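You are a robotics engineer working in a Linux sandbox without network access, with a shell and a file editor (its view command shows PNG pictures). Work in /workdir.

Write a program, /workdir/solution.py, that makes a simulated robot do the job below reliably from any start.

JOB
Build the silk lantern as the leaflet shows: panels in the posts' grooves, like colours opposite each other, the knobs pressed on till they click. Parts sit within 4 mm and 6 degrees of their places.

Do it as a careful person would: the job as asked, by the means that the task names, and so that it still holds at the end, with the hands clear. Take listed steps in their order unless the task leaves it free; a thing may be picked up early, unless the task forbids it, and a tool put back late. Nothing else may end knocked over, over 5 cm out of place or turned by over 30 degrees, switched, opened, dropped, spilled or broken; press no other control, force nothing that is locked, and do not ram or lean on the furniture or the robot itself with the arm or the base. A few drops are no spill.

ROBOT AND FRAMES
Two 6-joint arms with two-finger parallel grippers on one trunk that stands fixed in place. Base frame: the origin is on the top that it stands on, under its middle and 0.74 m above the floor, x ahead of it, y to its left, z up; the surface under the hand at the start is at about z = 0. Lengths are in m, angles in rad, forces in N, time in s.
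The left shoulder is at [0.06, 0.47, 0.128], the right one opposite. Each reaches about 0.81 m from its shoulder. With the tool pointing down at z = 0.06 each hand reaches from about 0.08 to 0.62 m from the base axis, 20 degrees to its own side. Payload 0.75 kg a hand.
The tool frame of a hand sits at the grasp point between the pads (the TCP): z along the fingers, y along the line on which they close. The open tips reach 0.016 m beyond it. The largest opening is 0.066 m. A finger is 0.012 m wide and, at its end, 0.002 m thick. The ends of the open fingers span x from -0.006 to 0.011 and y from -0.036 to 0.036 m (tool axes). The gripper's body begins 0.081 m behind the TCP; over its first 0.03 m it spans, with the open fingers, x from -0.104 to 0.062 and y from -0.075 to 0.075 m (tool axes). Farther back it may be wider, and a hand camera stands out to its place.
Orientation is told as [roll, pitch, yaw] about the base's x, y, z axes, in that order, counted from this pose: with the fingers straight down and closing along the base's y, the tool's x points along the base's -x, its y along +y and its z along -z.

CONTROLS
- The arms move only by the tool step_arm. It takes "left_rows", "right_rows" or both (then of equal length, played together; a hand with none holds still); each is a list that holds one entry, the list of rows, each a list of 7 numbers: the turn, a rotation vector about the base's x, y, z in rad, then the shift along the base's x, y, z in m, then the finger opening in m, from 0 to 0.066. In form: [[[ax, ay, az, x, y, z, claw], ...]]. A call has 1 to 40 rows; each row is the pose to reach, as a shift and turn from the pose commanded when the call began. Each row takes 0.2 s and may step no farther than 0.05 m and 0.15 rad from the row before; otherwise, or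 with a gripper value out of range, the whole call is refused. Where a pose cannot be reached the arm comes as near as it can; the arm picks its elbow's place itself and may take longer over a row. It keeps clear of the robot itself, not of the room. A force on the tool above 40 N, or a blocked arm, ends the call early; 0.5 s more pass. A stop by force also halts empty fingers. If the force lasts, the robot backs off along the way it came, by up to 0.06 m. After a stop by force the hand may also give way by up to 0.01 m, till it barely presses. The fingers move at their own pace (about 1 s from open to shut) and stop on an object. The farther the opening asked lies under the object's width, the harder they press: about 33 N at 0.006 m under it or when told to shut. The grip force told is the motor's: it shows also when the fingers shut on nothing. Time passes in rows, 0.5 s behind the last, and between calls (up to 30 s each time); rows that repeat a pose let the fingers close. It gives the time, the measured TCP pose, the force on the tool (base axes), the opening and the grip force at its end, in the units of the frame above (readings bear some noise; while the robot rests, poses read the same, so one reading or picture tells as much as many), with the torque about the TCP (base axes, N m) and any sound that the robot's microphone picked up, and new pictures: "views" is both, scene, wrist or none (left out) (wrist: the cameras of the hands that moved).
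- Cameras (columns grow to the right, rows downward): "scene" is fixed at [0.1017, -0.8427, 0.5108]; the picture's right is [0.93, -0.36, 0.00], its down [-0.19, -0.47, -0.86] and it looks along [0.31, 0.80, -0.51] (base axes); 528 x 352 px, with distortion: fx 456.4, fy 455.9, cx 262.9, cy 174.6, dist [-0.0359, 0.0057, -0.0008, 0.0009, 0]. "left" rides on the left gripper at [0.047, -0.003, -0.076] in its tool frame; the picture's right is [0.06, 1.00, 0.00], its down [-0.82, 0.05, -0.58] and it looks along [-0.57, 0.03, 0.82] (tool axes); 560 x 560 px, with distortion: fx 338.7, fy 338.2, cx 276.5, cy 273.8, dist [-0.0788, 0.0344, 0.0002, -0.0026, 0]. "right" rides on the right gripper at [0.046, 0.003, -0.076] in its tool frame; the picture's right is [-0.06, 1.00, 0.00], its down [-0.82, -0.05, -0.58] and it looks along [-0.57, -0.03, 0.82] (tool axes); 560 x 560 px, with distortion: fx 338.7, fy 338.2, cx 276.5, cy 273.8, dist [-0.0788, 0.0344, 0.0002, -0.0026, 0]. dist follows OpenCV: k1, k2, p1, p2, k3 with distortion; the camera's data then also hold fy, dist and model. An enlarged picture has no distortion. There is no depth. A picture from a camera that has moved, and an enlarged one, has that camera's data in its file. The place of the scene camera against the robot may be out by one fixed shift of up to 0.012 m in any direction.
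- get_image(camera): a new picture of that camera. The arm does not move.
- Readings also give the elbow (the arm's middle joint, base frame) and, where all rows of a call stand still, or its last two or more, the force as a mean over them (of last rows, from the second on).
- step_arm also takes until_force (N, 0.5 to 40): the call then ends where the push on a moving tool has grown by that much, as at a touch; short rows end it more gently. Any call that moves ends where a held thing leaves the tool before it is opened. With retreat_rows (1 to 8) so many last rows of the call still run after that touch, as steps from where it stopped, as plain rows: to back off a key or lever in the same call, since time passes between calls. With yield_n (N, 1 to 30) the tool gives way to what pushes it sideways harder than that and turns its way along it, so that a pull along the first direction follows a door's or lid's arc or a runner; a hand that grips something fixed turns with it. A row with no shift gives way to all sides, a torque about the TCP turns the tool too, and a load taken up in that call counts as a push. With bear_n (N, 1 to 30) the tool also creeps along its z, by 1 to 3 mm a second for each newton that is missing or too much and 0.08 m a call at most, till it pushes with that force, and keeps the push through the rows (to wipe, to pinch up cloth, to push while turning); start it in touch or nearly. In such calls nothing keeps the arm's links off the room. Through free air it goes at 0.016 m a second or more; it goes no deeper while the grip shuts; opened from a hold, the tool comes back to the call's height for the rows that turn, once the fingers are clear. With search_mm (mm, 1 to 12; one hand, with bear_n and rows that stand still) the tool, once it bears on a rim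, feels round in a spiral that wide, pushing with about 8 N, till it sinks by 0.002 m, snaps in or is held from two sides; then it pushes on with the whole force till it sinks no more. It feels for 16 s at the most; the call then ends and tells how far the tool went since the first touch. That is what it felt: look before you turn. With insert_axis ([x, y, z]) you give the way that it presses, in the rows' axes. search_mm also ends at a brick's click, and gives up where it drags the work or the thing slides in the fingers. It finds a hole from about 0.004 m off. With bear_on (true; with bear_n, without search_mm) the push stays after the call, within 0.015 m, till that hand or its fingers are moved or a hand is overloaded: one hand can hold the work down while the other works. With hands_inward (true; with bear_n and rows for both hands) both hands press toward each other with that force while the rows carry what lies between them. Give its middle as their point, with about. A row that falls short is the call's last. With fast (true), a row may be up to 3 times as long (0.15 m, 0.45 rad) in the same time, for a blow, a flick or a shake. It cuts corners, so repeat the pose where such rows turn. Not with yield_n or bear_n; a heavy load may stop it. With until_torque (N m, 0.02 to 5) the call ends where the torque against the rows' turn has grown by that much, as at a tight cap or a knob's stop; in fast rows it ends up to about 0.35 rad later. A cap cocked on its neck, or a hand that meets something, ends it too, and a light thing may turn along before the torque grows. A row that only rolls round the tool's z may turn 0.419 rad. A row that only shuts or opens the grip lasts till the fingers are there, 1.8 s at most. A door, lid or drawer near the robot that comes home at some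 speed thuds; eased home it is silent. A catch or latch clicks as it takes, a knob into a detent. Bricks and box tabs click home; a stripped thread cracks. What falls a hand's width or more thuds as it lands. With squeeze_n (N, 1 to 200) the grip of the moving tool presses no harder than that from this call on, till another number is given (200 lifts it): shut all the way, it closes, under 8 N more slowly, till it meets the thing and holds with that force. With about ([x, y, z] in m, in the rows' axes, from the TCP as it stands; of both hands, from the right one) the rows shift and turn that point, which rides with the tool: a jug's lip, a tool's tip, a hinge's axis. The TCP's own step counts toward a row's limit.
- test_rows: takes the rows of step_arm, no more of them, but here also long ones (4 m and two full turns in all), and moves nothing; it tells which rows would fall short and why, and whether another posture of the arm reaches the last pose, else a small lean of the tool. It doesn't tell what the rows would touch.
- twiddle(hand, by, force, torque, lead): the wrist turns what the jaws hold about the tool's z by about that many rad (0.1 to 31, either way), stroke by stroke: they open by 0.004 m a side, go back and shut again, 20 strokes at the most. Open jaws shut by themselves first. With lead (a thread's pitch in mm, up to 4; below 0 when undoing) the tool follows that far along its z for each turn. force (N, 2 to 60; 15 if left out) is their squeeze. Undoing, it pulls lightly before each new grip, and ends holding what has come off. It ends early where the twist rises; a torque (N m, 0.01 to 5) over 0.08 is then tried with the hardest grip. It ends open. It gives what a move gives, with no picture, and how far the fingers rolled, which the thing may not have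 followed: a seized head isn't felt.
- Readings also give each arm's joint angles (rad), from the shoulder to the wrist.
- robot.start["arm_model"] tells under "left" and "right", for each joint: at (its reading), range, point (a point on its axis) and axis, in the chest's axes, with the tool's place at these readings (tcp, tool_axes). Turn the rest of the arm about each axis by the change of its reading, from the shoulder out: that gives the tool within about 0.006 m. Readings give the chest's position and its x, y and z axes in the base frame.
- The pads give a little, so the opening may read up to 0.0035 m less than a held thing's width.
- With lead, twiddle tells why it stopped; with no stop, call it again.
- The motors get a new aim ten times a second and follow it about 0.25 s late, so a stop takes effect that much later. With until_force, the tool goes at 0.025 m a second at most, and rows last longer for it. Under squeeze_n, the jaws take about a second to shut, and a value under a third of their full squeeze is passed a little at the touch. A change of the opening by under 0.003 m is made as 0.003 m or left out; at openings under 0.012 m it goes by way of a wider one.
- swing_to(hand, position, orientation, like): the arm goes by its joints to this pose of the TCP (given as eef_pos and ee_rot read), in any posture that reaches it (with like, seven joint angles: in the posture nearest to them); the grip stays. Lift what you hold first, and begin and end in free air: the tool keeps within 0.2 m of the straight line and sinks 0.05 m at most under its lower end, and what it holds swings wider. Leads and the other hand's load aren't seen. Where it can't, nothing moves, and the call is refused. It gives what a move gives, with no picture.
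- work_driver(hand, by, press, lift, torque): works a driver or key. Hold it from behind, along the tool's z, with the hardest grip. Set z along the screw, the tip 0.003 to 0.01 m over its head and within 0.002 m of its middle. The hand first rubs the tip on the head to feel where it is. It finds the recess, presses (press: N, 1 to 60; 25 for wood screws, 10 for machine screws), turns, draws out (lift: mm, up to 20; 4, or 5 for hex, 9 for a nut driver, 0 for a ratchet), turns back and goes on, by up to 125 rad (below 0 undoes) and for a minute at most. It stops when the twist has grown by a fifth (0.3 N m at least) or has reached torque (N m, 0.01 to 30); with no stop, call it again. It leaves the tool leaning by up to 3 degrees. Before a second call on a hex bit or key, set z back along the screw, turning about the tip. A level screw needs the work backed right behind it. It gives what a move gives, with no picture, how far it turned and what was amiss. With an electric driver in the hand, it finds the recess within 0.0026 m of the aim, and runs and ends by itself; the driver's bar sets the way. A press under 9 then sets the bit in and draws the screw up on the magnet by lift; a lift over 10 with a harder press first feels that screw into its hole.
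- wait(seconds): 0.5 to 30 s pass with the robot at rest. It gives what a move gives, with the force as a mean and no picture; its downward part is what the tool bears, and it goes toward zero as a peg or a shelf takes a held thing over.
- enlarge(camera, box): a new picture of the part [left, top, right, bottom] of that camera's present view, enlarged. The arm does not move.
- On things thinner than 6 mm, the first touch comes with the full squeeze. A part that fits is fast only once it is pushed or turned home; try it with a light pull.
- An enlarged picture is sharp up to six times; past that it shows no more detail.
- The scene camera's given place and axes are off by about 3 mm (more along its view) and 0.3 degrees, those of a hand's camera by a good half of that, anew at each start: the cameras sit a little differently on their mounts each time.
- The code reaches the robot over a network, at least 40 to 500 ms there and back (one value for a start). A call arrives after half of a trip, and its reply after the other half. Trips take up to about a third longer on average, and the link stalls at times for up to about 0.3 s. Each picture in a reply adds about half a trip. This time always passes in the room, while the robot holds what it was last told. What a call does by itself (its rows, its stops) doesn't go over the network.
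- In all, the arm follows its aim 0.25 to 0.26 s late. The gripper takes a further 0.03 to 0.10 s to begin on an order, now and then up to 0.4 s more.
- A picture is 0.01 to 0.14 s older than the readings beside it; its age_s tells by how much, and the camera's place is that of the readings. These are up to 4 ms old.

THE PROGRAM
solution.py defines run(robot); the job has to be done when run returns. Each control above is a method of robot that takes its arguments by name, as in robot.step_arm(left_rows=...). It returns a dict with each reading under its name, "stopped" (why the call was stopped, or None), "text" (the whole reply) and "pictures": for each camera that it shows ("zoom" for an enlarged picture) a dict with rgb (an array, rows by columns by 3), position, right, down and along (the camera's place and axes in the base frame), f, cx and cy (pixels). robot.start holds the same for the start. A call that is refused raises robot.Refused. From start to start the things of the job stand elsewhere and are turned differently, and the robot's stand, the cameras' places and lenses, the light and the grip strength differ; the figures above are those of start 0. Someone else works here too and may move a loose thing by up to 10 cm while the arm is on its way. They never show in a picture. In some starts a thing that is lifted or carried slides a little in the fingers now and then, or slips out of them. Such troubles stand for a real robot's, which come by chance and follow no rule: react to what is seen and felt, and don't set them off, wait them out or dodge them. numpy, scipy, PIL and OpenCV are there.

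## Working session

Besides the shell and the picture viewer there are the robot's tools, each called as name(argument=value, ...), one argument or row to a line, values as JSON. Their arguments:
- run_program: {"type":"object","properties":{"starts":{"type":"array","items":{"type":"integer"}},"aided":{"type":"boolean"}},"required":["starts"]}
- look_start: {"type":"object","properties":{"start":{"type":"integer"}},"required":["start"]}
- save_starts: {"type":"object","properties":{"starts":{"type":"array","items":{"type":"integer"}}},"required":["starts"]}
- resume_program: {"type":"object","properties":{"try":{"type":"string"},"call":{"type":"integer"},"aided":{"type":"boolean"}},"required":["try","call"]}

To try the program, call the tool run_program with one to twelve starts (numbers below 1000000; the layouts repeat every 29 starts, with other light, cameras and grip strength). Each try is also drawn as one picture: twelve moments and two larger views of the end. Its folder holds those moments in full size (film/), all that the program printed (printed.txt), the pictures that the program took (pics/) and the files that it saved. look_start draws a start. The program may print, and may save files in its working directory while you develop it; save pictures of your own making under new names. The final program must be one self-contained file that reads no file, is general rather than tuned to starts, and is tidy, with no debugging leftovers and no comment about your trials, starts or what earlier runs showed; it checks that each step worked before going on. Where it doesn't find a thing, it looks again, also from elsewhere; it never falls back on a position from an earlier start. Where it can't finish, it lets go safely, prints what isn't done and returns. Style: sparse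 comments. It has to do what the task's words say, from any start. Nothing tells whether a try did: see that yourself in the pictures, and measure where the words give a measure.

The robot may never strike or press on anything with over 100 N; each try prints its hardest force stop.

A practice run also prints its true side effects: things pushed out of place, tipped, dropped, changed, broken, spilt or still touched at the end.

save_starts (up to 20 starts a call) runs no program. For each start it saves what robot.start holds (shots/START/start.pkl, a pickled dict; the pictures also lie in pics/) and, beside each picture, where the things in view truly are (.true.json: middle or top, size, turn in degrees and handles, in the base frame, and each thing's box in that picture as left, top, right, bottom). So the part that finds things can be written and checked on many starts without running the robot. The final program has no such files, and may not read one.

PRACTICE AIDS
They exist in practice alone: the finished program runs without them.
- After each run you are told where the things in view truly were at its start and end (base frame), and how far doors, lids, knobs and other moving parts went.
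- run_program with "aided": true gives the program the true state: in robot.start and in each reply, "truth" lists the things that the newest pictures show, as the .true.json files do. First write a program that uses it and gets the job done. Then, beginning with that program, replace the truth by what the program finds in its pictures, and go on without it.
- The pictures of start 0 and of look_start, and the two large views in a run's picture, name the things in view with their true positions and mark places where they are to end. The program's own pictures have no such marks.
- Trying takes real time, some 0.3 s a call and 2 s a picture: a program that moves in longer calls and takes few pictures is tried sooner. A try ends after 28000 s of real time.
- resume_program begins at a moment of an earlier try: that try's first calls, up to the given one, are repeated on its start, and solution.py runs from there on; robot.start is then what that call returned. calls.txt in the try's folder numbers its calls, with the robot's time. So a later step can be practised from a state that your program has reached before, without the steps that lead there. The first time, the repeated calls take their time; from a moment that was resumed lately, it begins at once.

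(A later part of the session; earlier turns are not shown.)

```bash
cd /workdir && cat src/p1_core.py src/p3_arm.py
```

```text
"""Builds the silk lantern: candle, posts, panels, frame, knobs.

Every part is tracked by fitting its model to the edges in the hand cameras' pictures. The same
filter learns how far the arms are from their readings. Each part is steered home by sight.
"""
import contextlib
import itertools

import cv2
import numpy as np
from scipy.ndimage import median_filter
from scipy.spatial import ConvexHull
from scipy.spatial.transform import Rotation

MM = 0.001
DEG = np.pi / 180
X, Y, Z = np.eye(3)
TOOL_DOWN = np.diag([-1.0, 1.0, -1.0])
RNG = np.random.default_rng(0)


class Trouble(Exception):
    """A step did not work."""


class Defeat(Trouble):
    """Trying again would not help."""


class Astray(Trouble):
    """A thing is not where it was thought to be."""

    def __init__(self, thing, how='is not in its place'):
        super().__init__('the %s %s' % (thing.name, how))
        self.thing = thing


# ---------------------------------------------------------------- poses

def rot_x(a):
    c, s = np.cos(a), np.sin(a)
    return np.array([[1.0, 0, 0], [0, c, -s], [0, s, c]])


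def rot_y(a):
    c, s = np.cos(a), np.sin(a)
    return np.array([[c, 0, s], [0, 1.0, 0], [-s, 0, c]])


def rot_z(a):
    c, s = np.cos(a), np.sin(a)
    return np.array([[c, -s, 0], [s, c, 0], [0, 0, 1.0]])


def rot_of(vector):
    return cv2.Rodrigues(np.array(vector, float))[0]


def turn_of(R):
    return Rotation.from_matrix(R[:3, :3]).as_rotvec()


def pose(p=(0, 0, 0), R=None):
    T = np.eye(4)
    T[:3, 3] = p
    if R is not None:
        T[:3, :3] = R
    return T


def inv(T):
    return pose(-T[:3, 3] @ T[:3, :3], T[:3, :3].T)


def apply(T, points):
    return np.asarray(points, float) @ T[:3, :3].T + T[:3, 3]


def shifted(T, by):
    return pose(T[:3, 3] + by, T[:3, :3])


def skew(v):
    return np.array([[0, -v[2], v[1]], [v[2], 0, -v[0]], [-v[1], v[0], 0]])


def adjoint(T):
    A = np.zeros((6, 6))
    A[:3, :3] = A[3:, 3:] = T[:3, :3]
    A[3:, :3] = skew(T[:3, 3]) @ T[:3, :3]
    return A


def norm(v):
    return np.linalg.norm(v, axis=-1)


def unit(v):
    v = np.asarray(v, float)
    return v / (norm(v)[..., None] + 1e-12)


def yaw_of(T):
    return np.arctan2(T[1, 0], T[0, 0])


def tilt_of(T):
    return np.arccos(np.clip(T[2, 2], -1, 1))


def blend(A, B, t):
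    return pose(A[:3, 3] + t * (B[:3, 3] - A[:3, 3]), rot_of(t * turn_of(B[:3, :3] @ A[:3, :3].T)) @ A[:3, :3])


def spread(turn_deg, shift_mm):
    return np.r_[np.broadcast_to(turn_deg, 3) * DEG, np.broadcast_to(shift_mm, 3) * MM]


# ---------------------------------------------------------------- kinematics

class Chain:
    """A six-joint arm with a spherical wrist; all links point up at zero."""

    def __init__(self, start, side):
        model = start['arm_model'][side]
        points = np.array(model['point'])
        self.shoulder = points[1] + np.round(start['chest position'], 3)
        self.upper, self.fore = norm(points[3] - points[1]), norm(points[5] - points[3])
        self.hand = round(norm(model['tcp'] - points[5]), 3)
        outward = np.cross(model['axis'][1], Z) @ (points[3] - points[1])
        self.bend = np.arctan2(outward, points[3, 2] - points[1, 2]) - model['at'][1]
        self.low, self.high = np.array(model['range'])[[0, 1, 3, 4, 5, 6]].T.copy()
        self.low[2] = self.bend + 0.26
        self.low[4] = 0.22

    def links(self, q):
        """The tool's pose, the joints' axes and a point on each."""
        A = rot_z(q[0])
        B = A @ rot_y(q[1] + q[2])
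        C = B @ rot_z(q[3])
        R = C @ rot_y(q[4]) @ rot_z(q[5])
        lean = q[1] + self.bend
        elbow = self.shoulder + self.upper * (A[:, 0] * np.sin(lean) + Z * np.cos(lean))
        wrist = elbow + self.fore * B[:, 2]
        axes = np.array([Z, A[:, 1], A[:, 1], B[:, 2], C[:, 1], R[:, 2]])
        points = np.array([self.shoulder, self.shoulder, elbow, wrist, wrist, wrist])
        return pose(wrist + self.hand * R[:, 2], R), axes, points

    def forward(self, q):
        return self.links(q)[0]

    def solve(self, T, margin=None):
        """Joint angles for a tool pose; with a margin, None unless they are that far inside their ranges."""
        w = T[:3, 3] - self.hand * T[:3, 2] - self.shoulder
        c = (w @ w - self.upper ** 2 - self.fore ** 2) / (2 * self.upper * self.fore)
        b = np.arccos(np.clip(c, -1, 1))
        lean = np.arctan2(np.hypot(w[0], w[1]), w[2]) - np.arctan2(self.fore * np.sin(b), self.upper + self.fore * np.cos(b))
        waist = np.arctan2(w[1], w[0])
        M = (rot_z(waist) @ rot_y(lean + b)).T @ T[:3, :3]
        q = np.array([waist, lean - self.bend, b + self.bend, np.arctan2(M[1, 2], M[0, 2]),
                      np.arccos(np.clip(M[2, 2], -1, 1)), np.arctan2(M[2, 1], -M[2, 0])])
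        return q if margin is None or self.room(q) >= margin else None

    def room(self, q):
        return min((q - self.low).min(), (self.high - q).min())


# ---------------------------------------------------------------- shapes

TABLE, WOOD, BRASS, WAX, FLAME, PINK, TEAL, BLACK, PINE, SILK, PAPER = range(11)
SIDES = 12
PITCH = 54 * MM
CORNERS = [np.array([sx * PITCH, sy * PITCH, 0]) for sx, sy in ((-1, -1), (1, -1), (1, 1), (-1, 1))]
BASE_TOP = 30 * MM
SOCKET_FLOOR = 8 * MM
POST_WOOD = 137 * MM
POST_TIP = 159 * MM
PANEL_W, PANEL_H = 96 * MM, 114 * MM
FRAME_H = 12 * MM
STAND_FLOOR = 8 * MM
STAND_TOP = 28 * MM


class Shape:
    """Convex solids, plus the edges and round outlines that show in a picture. Given in mm."""

    def __init__(self):
        self.planes, self.stuff, self.cloud, self.edges, self.rounds = [], [], [], [], []

    def solid(self, points, stuff):
        points = np.array(points, float) * MM
        planes = np.unique(ConvexHull(points).equations.round(7), axis=0)
        self.planes.append(np.resize(planes, (SIDES + 2, 4)))
        self.stuff.append(stuff)
        self.cloud.append(points)
        on = np.abs(points @ planes[:, :3].T + planes[:, 3]) < 1e-5
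        for i, j in itertools.combinations(range(len(points)), 2):
            if (on[i] & on[j]).sum() >= 2:
                count = min(12, int(norm(points[i] - points[j]) / 0.012))
                self.cloud.append(np.linspace(points[i], points[j], count + 2)[1:-1])

    def edge(self, a, b, slack=0.15, dark=(0, 0, 0), border=False):
        """dark points to the darker side; a border counts only where two materials meet."""
        self.edges.append(np.r_[np.array(a) * MM, np.array(b) * MM, dark, slack * MM, border, 1])

    def loop(self, points, slack=0.15, hole=False, border=False):
        points = np.array(points, float)
        for a, b in zip(points, np.roll(points, -1, 0)):
            self.edge(a, b, slack, unit(points.mean(0) - (a + b) / 2) * hole, border)
            self.edges[-1][-1] = max(1, len(points) / 4) if hole else 1

    def box(self, low, high, stuff, edges=True):
        points = np.array(list(itertools.product(*zip(low, high))), float)
        self.solid(points, stuff)
        for a, b in itertools.combinations(points, 2):
            if edges and (a != b).sum() == 1:
                self.edge(a, b)

    def turned(self, profile, stuff, slack=0.15, solid=None):
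        self.rounds.append((np.concatenate([ring(r, z, 40) for r, z in profile]) * MM, slack * MM))
        r, low, high = solid or (max(r for r, _ in profile), profile[0][1], profile[-1][1])
        self.solid(np.r_[ring(r, low, SIDES), ring(r, high, SIDES)], stuff)

    def done(self):
        self.planes, self.stuff = np.array(self.planes), np.array(self.stuff)
        self.edges = np.array(self.edges).reshape(-1, 12)
        self.cloud = np.concatenate(self.cloud)
        self.middle = (self.cloud.min(0) + self.cloud.max(0)) / 2
        self.radius = norm(self.cloud - self.middle).max()
        return self

    def samples(self):
        """Points just under the surface: (the points, the number of each one's material, the materials)."""
        points = RNG.uniform(self.cloud.min(0), self.cloud.max(0), (12000, 3))
        depth = np.array([(points @ planes[:, :3].T + planes[:, 3]).max(1) for planes in self.planes])
        stuff = np.where(np.abs(depth.min(0) + 1.5 * MM) < 1.5 * MM, self.stuff[depth.argmin(0)], -1)
        stuffs = np.unique(stuff[stuff >= 0])
        groups = [points[stuff == s][:max(14, int(70 * (stuff == s).sum() / (stuff >= 0).sum()))] for s in stuffs]
        return np.concatenate(groups), np.repeat(np.arange(len(groups)), [len(g) for g in groups]), stuffs

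    def distance(self, points):
        out = points @ self.planes[..., :3].reshape(-1, 3).T + self.planes[..., 3].ravel()
        return out.reshape(*points.shape[:-1], len(self.planes), -1).max(-1).min(-1)


def compound(parts):
    """One shape made of (shape, pose) parts."""
    s = Shape()
    for shape, T in parts:
        s.planes += list(shape.planes @ inv(T))
        s.stuff += list(shape.stuff)
        s.cloud.append(apply(T, shape.cloud))
        e = shape.edges
        s.edges += list(np.c_[apply(T, e[:, :3]), apply(T, e[:, 3:6]), e[:, 6:9] @ T[:3, :3].T, e[:, 9:]])
        s.rounds += [(apply(T, points), slack) for points, slack in shape.rounds]
    return s.done()


def ring(r, z, n, at=(0, 0)):
    a = np.arange(n) * 2 * np.pi / n
    return np.c_[at[0] + r * np.cos(a), at[1] + r * np.sin(a), np.full(n, z)]


def square(half, z, at=(0, 0)):
    return np.array([[at[0] + sx * half, at[1] + sy * half, z] for sx, sy in ((-1, -1), (1, -1), (1, 1), (-1, 1))])


def base_shape():
    s = Shape()
    s.box((-78, -78, 0), (78, 78, 30), WOOD)
    for c in CORNERS:
        s.loop(square(10.6, 29.6, c / MM), 0.4, hole=True)
    s.loop(ring(19.8, 29.6, 16), 0.5, hole=True)
    return s.done()


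def groove_edges(s, R):
    def at(*p):
        return R @ p
    for y in (-3.2, 3.2):
        s.edge(at(10, y, 137), at(5, y, 137), 0.1)
        s.edge(at(10, y, 137), at(10, y, 20), 0.15, dark=at(0, -np.sign(y), 0))
    s.edge(at(5, -3.2, 137), at(5, 3.2, 137), 0.1)


def post_shape(grooves=(0, 1)):
    """The grooves face +x and +y."""
    s = Shape()
    s.box((-10, -10, 0), (10, 10, 137), WOOD, edges=False)
    s.loop(square(10, 0), hole=-1)
    for k in range(4):
        R = rot_z(k * np.pi / 2)
        s.edge(R @ (10, 10, 0), R @ (10, 10, 137))
        for y in (-1, 1):
            s.edge(R @ (10, 10 * y, 137), R @ (10, 3.2 * y, 137), 0.1)
        if k in grooves:
            groove_edges(s, R)
    s.turned([(3.5, 137), (3.5, 155), (1.2, 159)], BRASS, 0.1, solid=(3.5, 137, 157))
    return s.done()


def panel_shape(colour):
    s = Shape()
    for low, high in (((-48, 0), (-39, 114)), ((39, 0), (48, 114)), ((-39, 0), (39, 9)), ((-39, 105), (39, 114))):
        s.box((low[0], -2.5, low[1]), (high[0], 2.5, high[1]), WOOD, edges=False)
    s.box((-39, -0.5, 9), (39, 0.5, 105), colour, edges=False)
    outline = [(-48, 0), (48, 0), (48, 114), (-48, 114)]
    for x, z in outline:
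        s.edge((x, -2.5, z), (x, 2.5, z), 0.1)
    for y in (-1, 1):
        s.loop([(x, 2.5 * y, z) for x, z in outline])
        for depth in (2.5, 0.5):
            s.loop([(x, depth * y, z) for x, z in ((-39, 9), (39, 9), (39, 105), (-39, 105))], 0.25, border=True)
    return s.done()


def frame_shape():
    s = Shape()
    for k in range(4):
        s.solid(np.array(list(itertools.product((-68, 68), (40, 68), (0, 12)))) @ rot_z(k * np.pi / 2), WOOD)
    for half in (40, 68):
        s.loop(square(half, 0), 0.2)
        s.loop(square(half, 12))
    for a, b in zip(square(68, 0), square(68, 12)):
        s.edge(a, b)
    for c in CORNERS:
        s.loop(ring(4.2, 12, 8, c / MM), 0.2, hole=True)
    return s.done()


def candle_shape():
    s = Shape()
    s.turned([(19, 0), (19, 48)], WAX, 0.2)
    s.loop(ring(19, 48, 24), 0.2)
    s.turned([(1.5, 48), (4, 54), (3.3, 59), (0.6, 65)], FLAME, 0.4, solid=(3.5, 48, 62))
    return s.done()


def knob_shape():
    s = Shape()
    s.turned([(8.3, 0), (8.3, 12)], BRASS, 0.2)
    s.turned([(8.6, 12), (10.6, 15), (11, 18.5), (9.8, 22), (6, 24.3), (1, 25)], BRASS, 0.25, solid=(10, 13.5, 23))
    return s.done()


def plain_shape(low, high, stuff, edges=False):
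    s = Shape()
    s.box(low, high, stuff, edges)
    return s.done()


def finger_shape(sign):
    """The inner face of the tip lies at y = 0."""
    def slab(z, x0, x1, inner, outer):
        return [(x, y * sign, z) for x in (x0, x1) for y in (inner, outer)]
    s = Shape()
    s.solid(slab(16, -2.5, 7.5, 0, 2) + slab(-50, -20.7, 16, 4.9, 42), BLACK)
    s.solid(slab(-50, -20.7, 16, 4.9, 42) + slab(-81, -24, 22, 7, 42), BLACK)
    s.edge((7.5, 0, 16), (-2.5, 0, 16), 0.3)
    s.edge((-2.5, 0, 16), (-15.3, 3.4 * sign, -30.3), 0.3)
    s.edge((7.5, 2 * sign, 16), (10, 14 * sign, -3.8), 0.5)
    return s.done()


def palm_shape():
    s = Shape()
    for low, high in (((-45, -75, -125), (62, 75, -81)), ((-112, -30, -160), (-45, 30, -85)),
                      ((28, -22, -81), (64, 22, -66)), ((-42, -45, -235), (42, 45, -125))):
        s.box(low, high, BLACK, edges=False)
    return s.done()


# ---------------------------------------------------------------- the arms

WIDE = 0.066
FAR = 0.05


def read_pose(reply, side):
    return pose(reply[side + '_eef_pos'], Rotation.from_euler('xyz', reply[side + '_ee_rot']).as_matrix() @ TOOL_DOWN)


def picture_pose(picture):
    U, _, V = np.linalg.svd(np.array([picture['right'], picture['down'], picture['along']], float).T)
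    return pose(picture['position'], U @ V)


def gaps(shape, poses, others):
    """The distance, up to FAR, from a shape at each of these poses to the other (shape, pose) pairs."""
    gap = np.full(len(poses), FAR)
    for other, T in others:
        rel = inv(T) @ poses
        R, p = rel[:, :3, :3], rel[:, :3, 3]
        near = other.distance(R @ shape.middle + p) < shape.radius + FAR
        near[near] = shape.distance(((other.middle - p[near])[:, None] @ R[near])[:, 0]) < other.radius + FAR if near.any() else []
        if near.any():
            R, p = R[near], p[near, None]
            both = np.minimum(other.distance(shape.cloud @ R.transpose(0, 2, 1) + p).min(1),
                              shape.distance((other.cloud - p) @ R).min(1))
            gap[near] = np.minimum(gap[near], both)
    return gap


class Arm:
    """Moves one arm by joint angles, leading each joint by as much as weight and friction hold it back."""

    STICK = np.array([2.8, 6.9, 4.8, 3.6, 3.5, 2.8]) * 1e-3
    DROOP = np.array([0, 20.0, 7.5, 8.5, 7.0, 0]) * 1e-3

    def __init__(self, robot, world, side):
        self.robot, self.world, self.side = robot, world, side
        self.chain = Chain(robot.start, side)
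        self.command, self.in_step = read_pose(robot.start, side), False
        self.q = self.chain.solve(self.command)
        stand = Node(world, 'stand', None, pose(), spread(0.3, 2.5))
        self.tool = ToolNode(world, side, stand, self.chain, self.q)
        mount = inv(self.command) @ picture_pose(robot.start['pictures'][side])
        self.camera = Node(world, 'camera', self.tool, mount, spread(0.2, (1.8, 1.8, 3)))
        self.camera.table = []
        self.fingers = [Node(world, 'finger', self.tool, pose(), shape=finger_shape(s)) for s in (-1, 1)]
        self.palm = Node(world, 'palm', self.tool, pose(), shape=palm_shape())
        self.links = [Node(world, 'link', None, pose(), shape=plain_shape((-42, -45, -45), (42, 45, 300), BLACK)) for _ in 'ab']
        self.learned, self.way = np.zeros((2, 6)), np.zeros(6)
        self.claw, self.held, self.sounds = WIDE, None, ''
        self.note(robot.start)

    def note(self, reply):
        self.reply = reply
        self.sounds += reply.get('heard') or ''
        q = self.chain.solve(read_pose(reply, self.side))
        self.world.joints_moved(self.tool, q)
        self.stand_at(q, reply[self.side + '_opening'])

    def stand_at(self, q, opening):
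        self.q = self.tool.q = q
        self.opening = opening
        for sign, finger in zip((-1, 1), self.fingers):
            finger.T = pose(Y * sign * (opening + 1.5 * MM * (self.claw == 0)) / 2)
        for link, T in zip(self.links, self.link_poses(q)):
            link.T = T

    @contextlib.contextmanager
    def imagine(self, q, opening):
        before = self.q, self.opening
        self.stand_at(q, opening)
        try:
            yield
        finally:
            self.stand_at(*before)

    def link_poses(self, q):
        _, axes, points = self.chain.links(q)
        along = unit(points[2:4] - points[1:3])
        return [pose(p, np.c_[np.cross(axes[1], z), axes[1], z]) for p, z in zip(points[1:3], along)]

    def pose(self):
        return self.tool.pose()

    def pads(self):
        """The middle of the pads, as a pose in the held part."""
        return inv(self.held.T) @ pose(Z * 6 * MM)

    def lead(self, q, way):
        droop = np.r_[0, self.tool.loads(q), 0] * self.DROOP
        learned = self.learned.mean(0) + way * (self.learned[1] - self.learned[0]) / 2
        return way * (self.STICK + 0.32 * np.abs(droop)) - droop + learned

    def resume(self):
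        """Sets the commanded pose anew, since it is unknown at the start and after a stop."""
        T = self.chain.forward(self.q + self.lead(self.q, 0))
        angles = Rotation.from_matrix(T[:3, :3] @ TOOL_DOWN.T).as_euler('xyz')
        try:
            self.note(self.robot.swing_to(hand=self.side, position=T[:3, 3].tolist(), orientation=angles.tolist(),
                                          like=list(self.reply[self.side + '_joint angles'])))
        except self.robot.Refused:
            return
        self.command, self.in_step = T, not self.reply['stopped']

    def send(self, commands, **options):
        """Plays commanded joint angles, a row each. False if the call was stopped."""
        commands = self.spaced(commands)
        for first in range(0, len(commands), 40):
            poses = [self.chain.forward(q) for q in commands[first:first + 40]]
            back = self.command[:3, :3].T
            rows = [np.r_[turn_of(T[:3, :3] @ back), T[:3, 3] - self.command[:3, 3], self.claw].tolist() for T in poses]
            self.note(self.robot.step_arm(**{self.side + '_rows': [rows]}, **options))
            self.command = poses[-1]
            cut_short = self.reply['stopped'] or 'out of reach' in self.reply['text']
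            if cut_short:
                self.command, self.in_step = read_pose(self.reply, self.side), False
            self.check_grip()
            if cut_short:
                return False
        return True

    def check_grip(self):
        if self.held and (self.reply['stopped'] or self.reply[self.side + '_grip_force'] < 6):
            self.note(self.robot.wait(seconds=1.5))
        if self.held and self.opening < 1.5 * MM:
            part, self.held = self.held, None
            fall = apply(part.pose(), part.shape.cloud)[:, 2].min()
            self.world.place(part, None, shifted(part.pose(), -Z * fall), np.zeros(6))
            raise Astray(part, 'slipped out of the hand')

    def spaced(self, commands):
        """Adds rows wherever one would step too far."""
        out, last = [], self.chain.solve(self.command)
        for q in commands:
            A, B = self.chain.forward(last), self.chain.forward(q)
            count = max(norm(B[:3, 3] - A[:3, 3]) / 0.042, norm(turn_of(inv(A) @ B)) / 0.13, np.abs(q - last).max() / 0.13, 1)
            out += list(np.linspace(last, q, int(np.ceil(count)) + 1)[1:])
            last = q
        return out

    def follow(self, path, step=0.03, learn=0.5, rest=0, **options):
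        """Goes through the joint angles of path in rows of at most step (m), easing in and out."""
        if not self.in_step:
            self.resume()
        points = [self.q]
        for q in path:
            A, B = self.chain.forward(points[-1]), self.chain.forward(q)
            count = max(norm(B[:3, 3] - A[:3, 3]) / step, norm(q - points[-1]) / min(0.11, 8 * step), 1)
            leg = np.linspace(points[-1], q, int(np.ceil(count)) + 1)
            if step > 0.012 and np.abs(leg[1] - leg[0]).max() > 0.02 and len(path) < 8:
                leg = np.r_[leg[:1], [0.6 * leg[0] + 0.4 * leg[1]], leg[1:-1], q + np.outer((0.45, 0.15, 0), leg[-2] - q)]
            points += list(leg[1:])
        way, commands = self.way, []
        for before, q in zip(points, points[1:]):
            way = np.clip(way + (q - before) / 0.8e-3, -1, 1)
            commands.append(q + self.lead(q, way))
        self.way = way
        arrived = self.send(commands + commands[-1:] * rest, **options)
        if arrived and self.in_step:
            miss = learn * np.clip(points[-1] - self.q, -0.012, 0.012) * np.abs(way)
            self.learned = np.clip(self.learned + miss * np.where(np.array([way < 0, way > 0]), 1, 0.3), -0.02, 0.02)
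        return arrived

    def grip(self, claw, squeeze=200):
        if not self.in_step:
            self.resume()
        self.claw = claw
        self.note(self.robot.step_arm(**{self.side + '_rows': [[[0, 0, 0, 0, 0, 0, claw]] * 2]}, squeeze_n=squeeze))

    def straight(self, T, step=0.012, **options):
        """Moves the tool along a straight line, as far as it reaches."""
        A = self.pose()
        for share in (1, 0.8, 0.6, 0.4, 0.2):
            path = self.line(A, blend(A, T, share), -0.03)
            if path is not None:
                return self.follow(path[1:], step, **options) and share == 1
        return False

    def rise(self, height, step=0.012):
        return self.straight(shifted(self.pose(), Z * height), step, learn=0)

    def settle(self, T, points, within, tries=8, above=Z):
        """Comes down on the pose T until these points of the tool are near their places, seen from above.

        Each joint arrives the way that it will go on. It sticks and jumps, so this takes a few tries.
        """
        for count in range(tries):
            q = self.tool.joints_for(T)
            if self.chain.room(q) < -0.03:
                raise Trouble('a place is out of reach of the %s arm' % self.side)
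            down = q - self.tool.joints_for(shifted(T, above * 4 * MM))
            back = q - np.sign(down) * np.maximum(np.abs(down), 0.005)
            self.follow([back, back, q], step=0.0015, learn=0.6 if count == 0 else 0.3)
            miss = norm(np.cross(apply(self.pose(), points) - apply(T, points), above)).max()
            if miss < within * (1 + 0.12 * count):
                break
        return miss

    def look(self):
        self.view = View(self.robot.get_image(camera=self.side)['pictures'][self.side], self.camera).balance(self.world)
        return self.view

    def zoom(self, points, least=110):
        """An enlarged picture round these points, or None if they are out of view."""
        seen = apply(inv(self.camera.pose()), points)
        pixels = self.view.pixels(seen)
        pixels = pixels[self.view.inside(pixels, 0) & (seen[:, 2] > 0)]
        if not len(pixels):
            return None
        size = np.clip(np.ptp(pixels, axis=0).max() + 30, least, self.view.size.min())
        corner = np.clip((pixels.min(0) + pixels.max(0) - size) / 2, 0, self.view.size - size)
        box = [int(v) for v in (*corner, *(corner + size))]
        view = View(self.robot.enlarge(camera=self.side, box=box)['pictures']['zoom'], self.camera)
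        return view.balance(self.world)

    # ------------------------------------------------------------ free paths

    def hand(self, T, opening):
        """The (shape, pose) of the fingers and the palm, with the tool at T."""
        return [(f.shape, T @ pose(Y * sign * opening / 2)) for f, sign in zip(self.fingers, (-1, 1))] + [(self.palm.shape, T)]

    def clearance(self, qs, ignore=(), opening=None, load=None, floor=0.0):
        """How far the arm is from everything at each of these joint angles. load is (body, its pose in the tool)."""
        if load is None and self.held and self.held not in ignore:
            load = self.held, self.held.T
        tools = np.array([self.tool.pose_at(q) for q in qs])
        links = np.array([self.link_poses(q) for q in qs])
        hand = self.hand(tools, max(self.opening, self.claw) if opening is None else opening)
        parts = [(*piece, extra) for piece, extra in zip(hand, (0, 0, 6 * MM))] + [(self.links[1].shape, links[:, 1], 10 * MM)]
        if load:
            parts.append((load[0].shape, tools @ load[1], 0))
        others = [(b.shape, b.pose()) for b in self.world.bodies()
                  if not (b.within(self.tool) or b in self.links or b in ignore or (load and b is load[0]))]
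        others += self.world.keep_out.values()
        gap = np.full(len(qs), FAR)
        for shape, poses, extra in parts:
            lowest = (poses[:, 2, :3] @ shape.cloud.T).min(1) + poses[:, 2, 3]
            gap = np.minimum(gap, np.minimum(gaps(shape, poses, others), lowest - floor) - extra)
        return gap

    def route(self, goal, margin=0.022):
        """A joint path to the goal that keeps clear of things, and high where it can."""
        ends = np.array([self.q, goal])
        for floor in (0.07, 0.03, 0.0):
            if (self.clearance(ends, floor=floor) >= np.minimum(self.clearance(ends), margin)).all():
                break
        end_gaps = self.clearance(ends, floor=floor)

        def free(a, b):
            qs = np.linspace(a, b, int(norm(a - b) / 0.035) + 2)
            away = np.maximum(norm(qs[:, None] - ends) - 0.15, 0)
            need = np.minimum((end_gaps - 1.5 * MM + 0.04 * away).min(1), margin)
            return all((self.clearance(qs[k::4], floor=floor) >= need[k::4]).all() for k in (2, 0, 1, 3) if k < len(qs))

        if free(*ends):
            return [goal]
        trees = [[[self.q]], [[goal]]]
        for count in range(600):
            mine, other = trees[count % 2], trees[1 - count % 2]
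            if count < 40 or RNG.random() < 0.3:
                T = self.chain.forward(mine[RNG.integers(len(mine))][-1])
                q = self.chain.solve(shifted(T, RNG.normal(size=3) * 0.03 + Z * RNG.uniform(0, 0.15)))
            else:
                q = ends[0] + RNG.random() * (ends[1] - ends[0]) + RNG.normal(size=6) * 0.4
            q = np.clip(q, self.chain.low + 0.06, self.chain.high - 0.06)
            branch = min(mine, key=lambda path: norm(path[-1] - q))
            q = branch[-1] + (q - branch[-1]) * min(1, 0.6 / (norm(q - branch[-1]) + 1e-9))
            if not free(branch[-1], q):
                continue
            mine.append(branch + [q])
            rest = min(other, key=lambda path: norm(path[-1] - q))
            if free(q, rest[-1]):
                path = (mine[-1] + rest[::-1])[::1 if count % 2 == 0 else -1]
                short = path[:1]
                while len(path) > 1:
                    k = next(k for k in range(len(path) - 1, 0, -1) if k == 1 or free(path[0], path[k]))
                    path = path[k:]
                    short.append(path[0])
                return short[1:]
        raise Trouble('no free way for the %s arm' % self.side)

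    def travel(self, goal):
        if goal is None:
            raise Trouble('a place is out of reach of the %s arm' % self.side)
        for _ in range(3):
            if self.follow(self.route(goal), learn=0.25):
                return
            self.rise(0.02)
        raise Trouble('the %s arm is held up' % self.side)

    def strain(self, T):
        """How awkward a pose is for the arm; infinite where it is out of reach."""
        true = self.chain.solve(inv(self.tool.parent.pose()) @ T)
        q = true - self.tool.T[:6]
        room = np.minimum(q - self.chain.low, self.chain.high - q)
        if room.min() < 0.035:
            return np.inf
        return np.exp(-room / (0.1, 0.1, 0.15, 0.1, 0.08, 0.15)).sum() + 0.1 * q[3] ** 2 + 0.02 * q[5] ** 2

    def line(self, A, B, margin=0.0):
        """Joint angles along a straight line of the tool, or None where it is out of reach."""
        count = int(max(norm(B[:3, 3] - A[:3, 3]) / 0.015, norm(turn_of(inv(A) @ B)) / 0.1)) + 1
        qs = [self.tool.joints_for(blend(A, B, t), margin) for t in np.linspace(0, 1, count + 1)]
        if any(q is None for q in qs) or np.abs(np.diff(qs, axis=0)).max() > 0.5:
            return None
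        return qs

    def viewpoint(self, target, distance, way, within, floor, ignore):
        """Joint angles from which the camera sees the target along about this way."""
        aim = self.camera.T[:3, :3] @ unit([0, -0.2, 1])
        out = target - self.chain.shoulder
        found = []
        for lean, side, roll, scale in RNG.uniform((-1.4, -0.5, -2.9, 0.88), (0.3, 0.5, 2.9, 1.12), (900, 4)):
            R = rot_z(np.arctan2(out[1], out[0])) @ rot_y(lean) @ rot_x(side) @ rot_z(roll) @ TOOL_DOWN
            off = np.arccos(np.clip(R @ aim @ unit(way), -1, 1))
            if off < within:
                q = self.tool.joints_for(pose(target - R @ (aim * distance * scale + self.camera.T[:3, 3]), R), 0.1)
                if q is not None:
                    found.append((2 * off + 0.35 * norm(q - self.q) + 2 * abs(scale - 1), q))
        for _, q in sorted(found, key=lambda pair: pair[0])[:60]:
            if self.clearance([q], floor=floor)[0] > 0.03 and self.sees(q, target, ignore):
                return q
        return None

    def sees(self, q, target, ignore):
        camera = self.tool.pose_at(q) @ self.camera.T
        others = [b for b in self.world.bodies() if not (b.within(self.tool) or b in self.links or b in ignore)]
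        ray = apply(inv(camera), target)
        return cast(others, camera, ray[None] / ray[2])[0][0] > ray[2] - 0.015
```

```bash
cd /workdir && cat src/p5_grasps.py
```

```text
# ---------------------------------------------------------------- grips and seats

class Kind:
    """How one kind of part is held and seated. Lengths are given in mm.

    It enters its seat at the height entry, lined up to within so much at its feet, and goes down by stages.
    """

    def __init__(self, width, open_by, squeeze, lift, entry, within, stages, feet, turns, sights):
        self.width, self.open, self.squeeze, self.lift = width * MM, (width + open_by) * MM, squeeze, lift * MM
        self.entry, self.within, self.stages, self.feet = entry, within * MM, np.array(stages) * MM, np.array(feet) * MM
        self.turns, self.sights = turns, [points * MM for points in sights]


POST_TOP = SOCKET_FLOOR + POST_WOOD
PIN_TOP = SOCKET_FLOOR + POST_TIP
HOVER = 0.03
KINDS = {
    'candle': Kind(38, 24, 20, 35, BASE_TOP, 0.5, (6, 10, 15, 22), [(0, 0, 0)], 24, [square(22, 0)]),
    'post': Kind(20, 16, 30, 36, BASE_TOP, 0.45, (5.5, 9.5, 15, 22), square(10, 0), 1, [square(16, 0)]),
    'panel': Kind(5, 22, 30, 40, POST_TOP, 0.4, (4.2, 8.2, 15, 50, 115), [(-48, 0, 0), (48, 0, 0)], 2,
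                  [square(16, 0, (-54, 0)), square(16, 0, (54, 0))]),
    'frame': Kind(28, 24, 200, 35, PIN_TOP, 0.7, (10, 14, 22), square(54, 0), 4, []),
    'knob': Kind(22, 20, 200, 30, PIN_TOP, 0.6, (6.5,), [(0, 0, 0)], 24, [square(16, 0)]),
}


def grasp(point, yaw, lean, overlap):
    """The tool's pose in a part, with the fingertips overlap beyond the point. Lengths in mm.

    At yaw 0 the camera is on the part's -x side; a lean above 0 tips the hand away from that side.
    """
    R = rot_z(yaw) @ rot_y(lean * DEG) @ TOOL_DOWN
    return pose((rot_z(yaw) @ point - R @ (2.5, 0, 16 - overlap)) * MM, R)


def grasps(name):
    """The ways to hold a part for seating it, each with a cost."""
    turns = {'post': 4}.get(name, KINDS[name].turns)
    for k, lean in itertools.product(range(turns), (0, -8, 8, -15, 15, -23, 23, -32, 32, -42, 42, -52, 52)):
        yaw, cost, steep = 2 * np.pi * k / turns, (lean / 20) ** 2, abs(lean) > 40
        if name == 'candle':
            yield grasp((0, 0, 39), yaw, lean, 9), 0.5 * cost
        elif name == 'post':
            yield grasp((0, 0, 123), yaw, lean, 6 if steep else 12), cost
        elif name == 'knob':
            yield grasp((0, 0, 18), yaw, lean, 5 if steep else 7), 0.5 * cost
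        elif name == 'panel':
            if abs(lean) <= 15:
                yield grasp((-33 if lean > 10 else -27, 0, 109.5), yaw, lean, 11), cost * 2
        else:
            for side, (x, extra) in itertools.product((-54, 54), ((-22, 0), (-5, 0.5))):
                yield grasp((x, side, 7), yaw, lean, 4.5), cost + extra


def cross_grasps(name):
    """The ways to take a part that lies on its side, from above."""
    heights = {'post': (68, 40, 100, 15, 123), 'candle': (24, 38, 10), 'knob': (17,)}[name]
    for yaw, lean, z in itertools.product(np.arange(0, 360, 90 if name == 'post' else 30), (90, 70, 110, -90, -70, -110), heights):
        yield grasp((0, 0, z), yaw * DEG, lean, 5), (abs(lean) / 20 - 4.5) ** 2 + abs(z - heights[0]) / 50


def side_grasps():
    """The ways to hold a panel by a side bar, which leave its top to the other hand."""
    for yaw, sign, lean, z in itertools.product((0, np.pi), (-1, 1), (35, 45, 55, 65, 78), (55, 75)):
        yield grasp((43.5 * sign, 0, z), yaw, lean * sign, 14), 0.1 * (z < 70)


def corner_grasps():
    for yaw, sign, lean in itertools.product((0, np.pi), (-1, 1), (0, 12, 25, 40)):
        yield grasp((39 * sign, 0, 105), yaw, lean * sign, 12), 0.3


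def rim_grasps():
    """The ways to take a panel anywhere on its rim, also with the jaws askew to its faces."""
    for yaw, k, along, swing, askew in itertools.product((0, np.pi), range(4), (-0.8, -0.4, 0, 0.4, 0.8), (0, -30, 30, -55, 55),
                                                         (0, -15, 15, -28, 28, -41, 41)):
        if abs(swing) < 40 or swing * along > 40:
            point = rot_y(k * np.pi / 2) @ (along * (43.5, 52.5)[k % 2], 0, (52.5, 43.5)[k % 2]) + (0, 0, 57)
            G = grasp(point, yaw, 90 * k + swing, 8) @ pose(Z * 0.01, rot_x(askew * DEG)) @ pose((0, -askew * 0.07 * MM, -0.01))
            yield G, (askew / 28) ** 2 + 0.5 * (swing / 55) ** 2 + 0.3 * along ** 2


def squared(G):
    """A grasp on a panel as it is once the pads lie on its faces."""
    y, z = Y * np.sign(G[1, 1]), unit(G[:3, 2] * (1, 0, 1))
    return pose(apply(G, Z * 0.01) * (1, 0, 1) - z * 0.01, np.c_[np.cross(y, z), y, z])


class Seat:
    """A place in the lantern. It follows the posts that it hangs on."""

    def __init__(self, base, name, T, posts=()):
        self.base, self.name, self.T, self.posts = base, name, T, posts
        self.part = self.opposite = None
        self.turns = [pose(R=rot_z(a)) for a in np.linspace(0, 2 * np.pi, KINDS[name].turns, endpoint=False)]

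    def supports(self):
        return [seat.part for seat in self.posts]

    def pose(self, depth=0.0):
        """The posts give way to a part that is well inside."""
        T = self.base.pose() @ self.T
        if not self.posts or depth > 0.02:
            return T
        height = KINDS[self.name].entry - SOCKET_FLOOR
        tops = apply(inv(T), [apply(seat.part.pose(), Z * height) for seat in self.posts])[:, :2]
        meant = apply(inv(self.T), [seat.T[:3, 3] for seat in self.posts])[:, :2]
        twist = np.sum(meant[:, 0] * tops[:, 1] - meant[:, 1] * tops[:, 0]) / (np.sum(meant ** 2) + 1e-6)
        return T @ pose(np.r_[tops.mean(0), 0], rot_z(twist))

    def depth(self):
        return KINDS[self.name].entry - self.T[2, 3]

    def holds(self, part):
        """Whether a part is measured to sit in this place."""
        off = inv(self.base.pose() @ self.T) @ part.pose()
        turned = tilt_of(off) if len(self.turns) > 4 else min(norm(turn_of(off @ turn)) for turn in self.turns)
        return norm(off[:3, 3]) < 3.5 * MM and turned < 5 * DEG


class Spot:
    """A bare place on the table."""

    def __init__(self, T, turns):
        self.T, self.turns = T, [pose(R=rot_z(2 * np.pi * k / turns)) for k in range(turns)]

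    def pose(self):
        return self.T

    def depth(self):
        return 0.01


def lantern_seats(base):
    turns = [rot_z(k * np.pi / 2) for k in range(4)]
    posts = [Seat(base, 'post', pose(c + Z * SOCKET_FLOOR, R)) for c, R in zip(CORNERS, turns)]
    panels = [Seat(base, 'panel', pose(R @ (0, -PITCH, BASE_TOP), R), (posts[k], posts[k - 3])) for k, R in enumerate(turns)]
    for k, seat in enumerate(panels):
        seat.opposite = panels[k - 2]
    knobs = [Seat(base, 'knob', pose(c + Z * (POST_TOP + FRAME_H)), (post,)) for c, post in zip(CORNERS, posts)]
    return [Seat(base, 'candle', pose(Z * SOCKET_FLOOR)), *posts, *panels, Seat(base, 'frame', pose(Z * POST_TOP), posts), *knobs]


class Reach:
    """Judges strokes of a hand, upright or along the tool, remembering what it has worked out."""

    def __init__(self, arm, ignore=(), upright=True):
        self.arm, self.ignore, self.upright, self.strains, self.rooms = arm, ignore, upright, {}, {}

    def away(self, T):
        return Z if self.upright else -T[:3, 2]

    def strain(self, T, height):
        key = (T.round(3) + 0.0).tobytes(), height
        if key not in self.strains:
            low = self.arm.strain(T)
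            self.strains[key] = max(low, self.arm.strain(shifted(T, self.away(T) * height))) if low < np.inf else low
        return self.strains[key]

    def free(self, T, height, opening, part, need=3 * MM):
        key = (T.round(3) + 0.0).tobytes(), height
        if key not in self.rooms:
            qs = self.arm.line(T, shifted(T, self.away(T) * height))
            self.rooms[key] = -1 if qs is None else self.arm.clearance(qs, [part, *self.ignore], opening, floor=-3 * MM).min()
        return self.rooms[key] > need

    def can_take(self, part, T, limit):
        """Whether a part at T could be picked up at a cost under the limit."""
        kind = KINDS[part.name]
        return any(cost < limit and cost + self.strain(T @ G, kind.lift) < limit and self.free(T @ G, kind.lift, kind.open, part)
                   for G, cost in grasps(part.name))


def placings(reach, G, seats):
    """For a grasp: (strain, seat, turn of the part in it, the tool's pose there), for each way that is in reach."""
    for seat, T in seats:
        for turn in seat.turns:
            tool = T @ turn @ G
            strain = reach.strain(tool, seat.depth() + HOVER)
            if strain < np.inf:
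                yield strain, seat, turn, tool


def plans(arm, part, seats, T=None, limit=np.inf, ways=None):
    """Each (grasp, seat, turn) that takes a part from T to a seat, best first; without T, from anywhere."""
    kind, reach, options, given = KINDS[part.name], Reach(arm), [], set()
    seats = [(seat, seat.pose()) for seat in seats]
    for G, cost in ways or grasps(part.name):
        if T is not None:
            cost += reach.strain(T @ G, kind.lift)
        if cost < limit:
            options += [(cost + strain, G, *rest) for strain, *rest in placings(reach, G, seats)]
    for cost, G, seat, turn, tool in sorted(options, key=lambda option: option[0]):
        if cost < limit and id(G) not in given and (T is None or reach.free(T @ G, kind.lift, kind.open, part)) \
                and reach.free(tool, seat.depth() + HOVER, kind.width + 10 * MM, part, 1.5 * MM):
            given.add(id(G))
            yield G, seat, turn


def best_plan(arm, part, seats, limit=np.inf, ways=None):
    """The best plan for a part that rests or is in this hand, or None."""
    if arm.held is part:
        return next(plans(arm, part, seats, None, limit, [(inv(part.T), 0)]), None)
    return next(plans(arm, part, seats, part.pose(), limit, ways), None)


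def apart(arm, own, G):
    """Whether a hand can come in for the grasp G on a panel that another has by its own."""
    stroke, opening = np.array([G @ pose(-Z * z) for z in (0, 0.03, 0.06)]), KINDS['panel'].open
    return all(gaps(shape, stroke @ T, arm.hand(own, opening)).min() > 0.022 for shape, T in arm.hand(pose(), opening))


def holds(arm, part):
    """The (grasp, cost) by which a hand has a panel, or could take it to pass it on."""
    if arm.held is part:
        return [(inv(part.T), 0)]
    kind, reach, T = KINDS['panel'], Reach(arm), part.pose()
    ways = sorted(((G, cost + reach.strain(T @ G, kind.lift)) for G, cost in (*side_grasps(), *corner_grasps())), key=lambda way: way[1])
    return list(itertools.islice(((G, cost) for G, cost in ways
                                  if cost < np.inf and reach.free(T @ G, kind.lift, kind.open, part)), 20))


def meeting(giver, taker, part, wanted):
    """Where a hand can hold a panel out for one of the wanted grasps: (its own grasp, its joint angles there, that one)."""
    kind, yours, mine = KINDS['panel'], Reach(taker, upright=False), holds(giver, part)
    others = giver.world.things(but=[part])
    for limit, sway in ((2, 0), (3, 0.4), (4, 2), (6, 2)):
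        places = np.array([pose(middle, rot_of(RNG.normal(size=3) * sway) @ rot_z(RNG.uniform(0, 7))) @ pose(-Z * PANEL_H / 2)
                           for middle in RNG.uniform((0.17, -0.13, 0.11), (0.43, 0.13, 0.32), (2500, 3))])
        places = places[gaps(part.shape, places, others) > 0.035]
        for G in wanted:
            pairs = [(cost + yours.strain(H @ G, 0.045) + giver.strain(H @ own) + 2 * H[2, 3], own, H)
                     for own, cost in mine if apart(giver, own, G) for H in places if yours.strain(H @ G, 0.045) < limit]
            for cost, own, H in sorted(pairs, key=lambda pair: pair[0])[:150]:
                if cost > limit or not yours.free(H @ G, 0.06, kind.open, part, 0.016):
                    continue
                q = giver.tool.joints_for(H @ own, 0.03)
                if q is not None and giver.clearance([q], load=(part, inv(own)), floor=0.03)[0] > 0.03:
                    with giver.imagine(q, kind.width):
                        if Reach(taker, upright=False).free(H @ G, 0.06, kind.open, part, 0.014):
                            return own, q, G
    return None


def hardest_panel(arm, seats, shift):
    """The strain of the worst panel seat, were the base shifted."""
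    reach = Reach(arm)
    return max(min(cost + reach.strain(shifted(seat.pose(1.0) @ G, shift), seat.depth() + HOVER) for G, cost in grasps('panel'))
               for seat in seats if seat.name == 'panel')


# ---------------------------------------------------------------- fallen panels

SPREAD = 0.06


def rim_hold(arms, part, T):
    """The best (arm, grasp) for a panel that lies anyhow at T, or None."""
    kind, ways, options = KINDS['panel'], [(G, cost) for G, cost in rim_grasps() if (T @ G)[2, 2] < 0.1], []
    for arm in arms:
        toward, up = Reach(arm, upright=False), Reach(arm)
        for G, cost in ways:
            if min(apply(T @ G, finger.shape.cloud + Y * side * kind.open / 2)[:, 2].min() for finger, side in zip(arm.fingers, (-1, 1))) > -2 * MM:
                options.append((cost + toward.strain(T @ G, kind.lift) + up.strain(T @ G, 0.06) / 2 + 0.4 * RNG.random(), G, toward, up))
    options = sorted((option for option in options if option[0] < 8), key=lambda option: option[0])
    for need, (_, G, toward, up) in itertools.product((7 * MM, MM), options):
        if toward.free(T @ G, kind.lift, kind.open, part, need) and up.free(T @ G, 0.06, kind.width, part, MM):
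            return toward.arm, G
    return None


class Push:
    """A stroke of two fingertips against the edge of a flat panel, which may end with raising it against a wall.

    The frames lie under the panel's middle, with x the way that it is pushed. half is half its length that way.
    """

    def __init__(self, frames, half, wall=None):
        self.frames, self.half, self.wall = frames, half, wall
        self.arm = self.hand = None

    def tilted(self, angle):
        """The last frame, with the panel's near edge raised by an angle."""
        foot = self.half - 5 * MM * np.sin(angle)
        return self.frames[-1] @ pose(X * foot, rot_y(angle)) @ pose(-X * self.half)

    def arc(self, angle, pressing=0.0):
        """The tool's pose then, pressing into the panel by so much."""
        tip = apply(self.tilted(angle), (pressing - self.half, 0, 2.6 * MM))
        T = self.frames[-1] @ self.hand
        return shifted(T, tip - apply(self.frames[-1], (-self.half, 0, 2.6 * MM)))

    def start(self):
        return self.frames[0] @ pose(-X * 9 * MM) @ self.hand

    def assign(self, arms, part, light):
        """Chooses the hand. False if there is none, or if the panel would meet anything but the light things."""
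        between = [blend(A, B, t) for A, B in zip(self.frames, self.frames[1:]) for t in np.linspace(0, 1, 7)]
        slab = plain_shape((-self.half / MM, self.half / MM - 105, 0), (self.half / MM, 105 - self.half / MM, 5), WOOD)
        room = gaps(slab, np.array(between), part.world.things(but=[part, self.wall, *light]))
        if room.min() < min(room[0] - MM, 3 * MM):
            return False
        options = []
        for self.arm, yaw in itertools.product(arms, (0, np.pi)):
            R = rot_y(-15 * DEG) @ rot_z(yaw) @ TOOL_DOWN
            self.hand = pose((-self.half, 0, 2.6 * MM) - R @ (2.5 - 5 * np.cos(yaw), 0, 16) * MM, R)
            tools = [shifted(self.start(), Z * 0.04), self.start(), *(F @ self.hand for F in between[::2])]
            tools += [self.arc(angle * DEG) for angle in (30, 60, 92) if self.wall]
            strain = max(map(self.arm.strain, tools))
            if strain < 3:
                qs = np.array([self.arm.tool.joints_for(T) for T in tools])
                if np.ptp(qs, axis=0).max() < 2 and self.arm.clearance(qs, [part], SPREAD, floor=-0.02).min() > 2 * MM:
                    options.append((strain + 0.1 * yaw, self.arm, self.hand))
        if options:
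            _, self.arm, self.hand = min(options, key=lambda option: option[0])
        return bool(options)


def next_push(arms, part, walls, light=()):
    """The first of the strokes that bring a flat panel to a wall and stand it up there, or None."""
    T = part.pose()
    level = pose(apply(T, part.shape.middle) * (1, 1, 0), rot_z(yaw_of(T)))
    halves, steps, options, known = (PANEL_W / 2, PANEL_H / 2) * 2, range(-10, 11), [], {}

    def frame(k, cell):
        return level @ pose(np.r_[cell, 0] * 0.016, rot_z(k * np.pi / 2))

    def stroke(k, a, b):
        if (a, b) not in known:
            known[a, b] = Push([frame(k, a), frame(k, b)], halves[k])
            known[a, b].assign(arms, part, light) or known.update({(a, b): None})
        return known[a, b]

    for wall, side, k in itertools.product(walls, range(4), range(4)):
        depth, width = np.roll(wall.shape.cloud[:, :2].max(0), side)
        W = wall.pose() @ pose(R=rot_z(side * np.pi / 2)) @ pose(-X * depth)
        skew = yaw_of(inv(W) @ frame(k, (0, 0)))
        for ahead, across in itertools.product(steps, steps) if abs(skew) < 50 * DEG else ():
            first, cell = (tuple(np.rint(rot_z(k * np.pi / 2)[:2, :2] @ (ahead, n)).astype(int)) for n in (0, across))
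            corner = np.array([halves[k], -np.sign(skew) * halves[k - 1], 0])
            x, y, _ = apply(inv(W) @ frame(k, cell), corner)
            far, y = -x / np.cos(skew), y - x * np.tan(skew)
            if (across or not ahead) and -4 * MM < far < 0.2 and abs(y - corner[1]) < width - 0.012 and (abs(y) < width - 6 * MM or abs(skew) < 0.1):
                frames = [frame(k, cell)] + [W @ pose(Y * y, rot_z(skew * share)) @ pose(-corner) for share in (1, 0.5, 0)]
                legs = [((k + 2 * (ahead < 0)) % 4, (0, 0), first)] * (ahead != 0) + [((k + np.sign(across)) % 4, first, cell)] * (across != 0)
                cost = 0.08 * len(legs) + 0.016 * (abs(ahead) + abs(across)) + far + 0.06 * abs(skew) + 0.3 * abs(y - corner[1])
                options.append((cost, legs, (id(wall), side, k, across), Push(frames, halves[k], wall)))
    hopeless = set()
    for _, legs, goal, last in sorted(options, key=lambda option: option[0]):
        if goal not in hopeless and all(stroke(*leg) for leg in legs):
            if last.assign(arms, part, light) and rim_hold(arms, part, last.tilted(np.pi / 2) @ inv(frame(goal[2], (0, 0))) @ T):
                return stroke(*legs[0]) if legs else last
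            hopeless |= {goal} if last.hand is not None else set()
    return None
```

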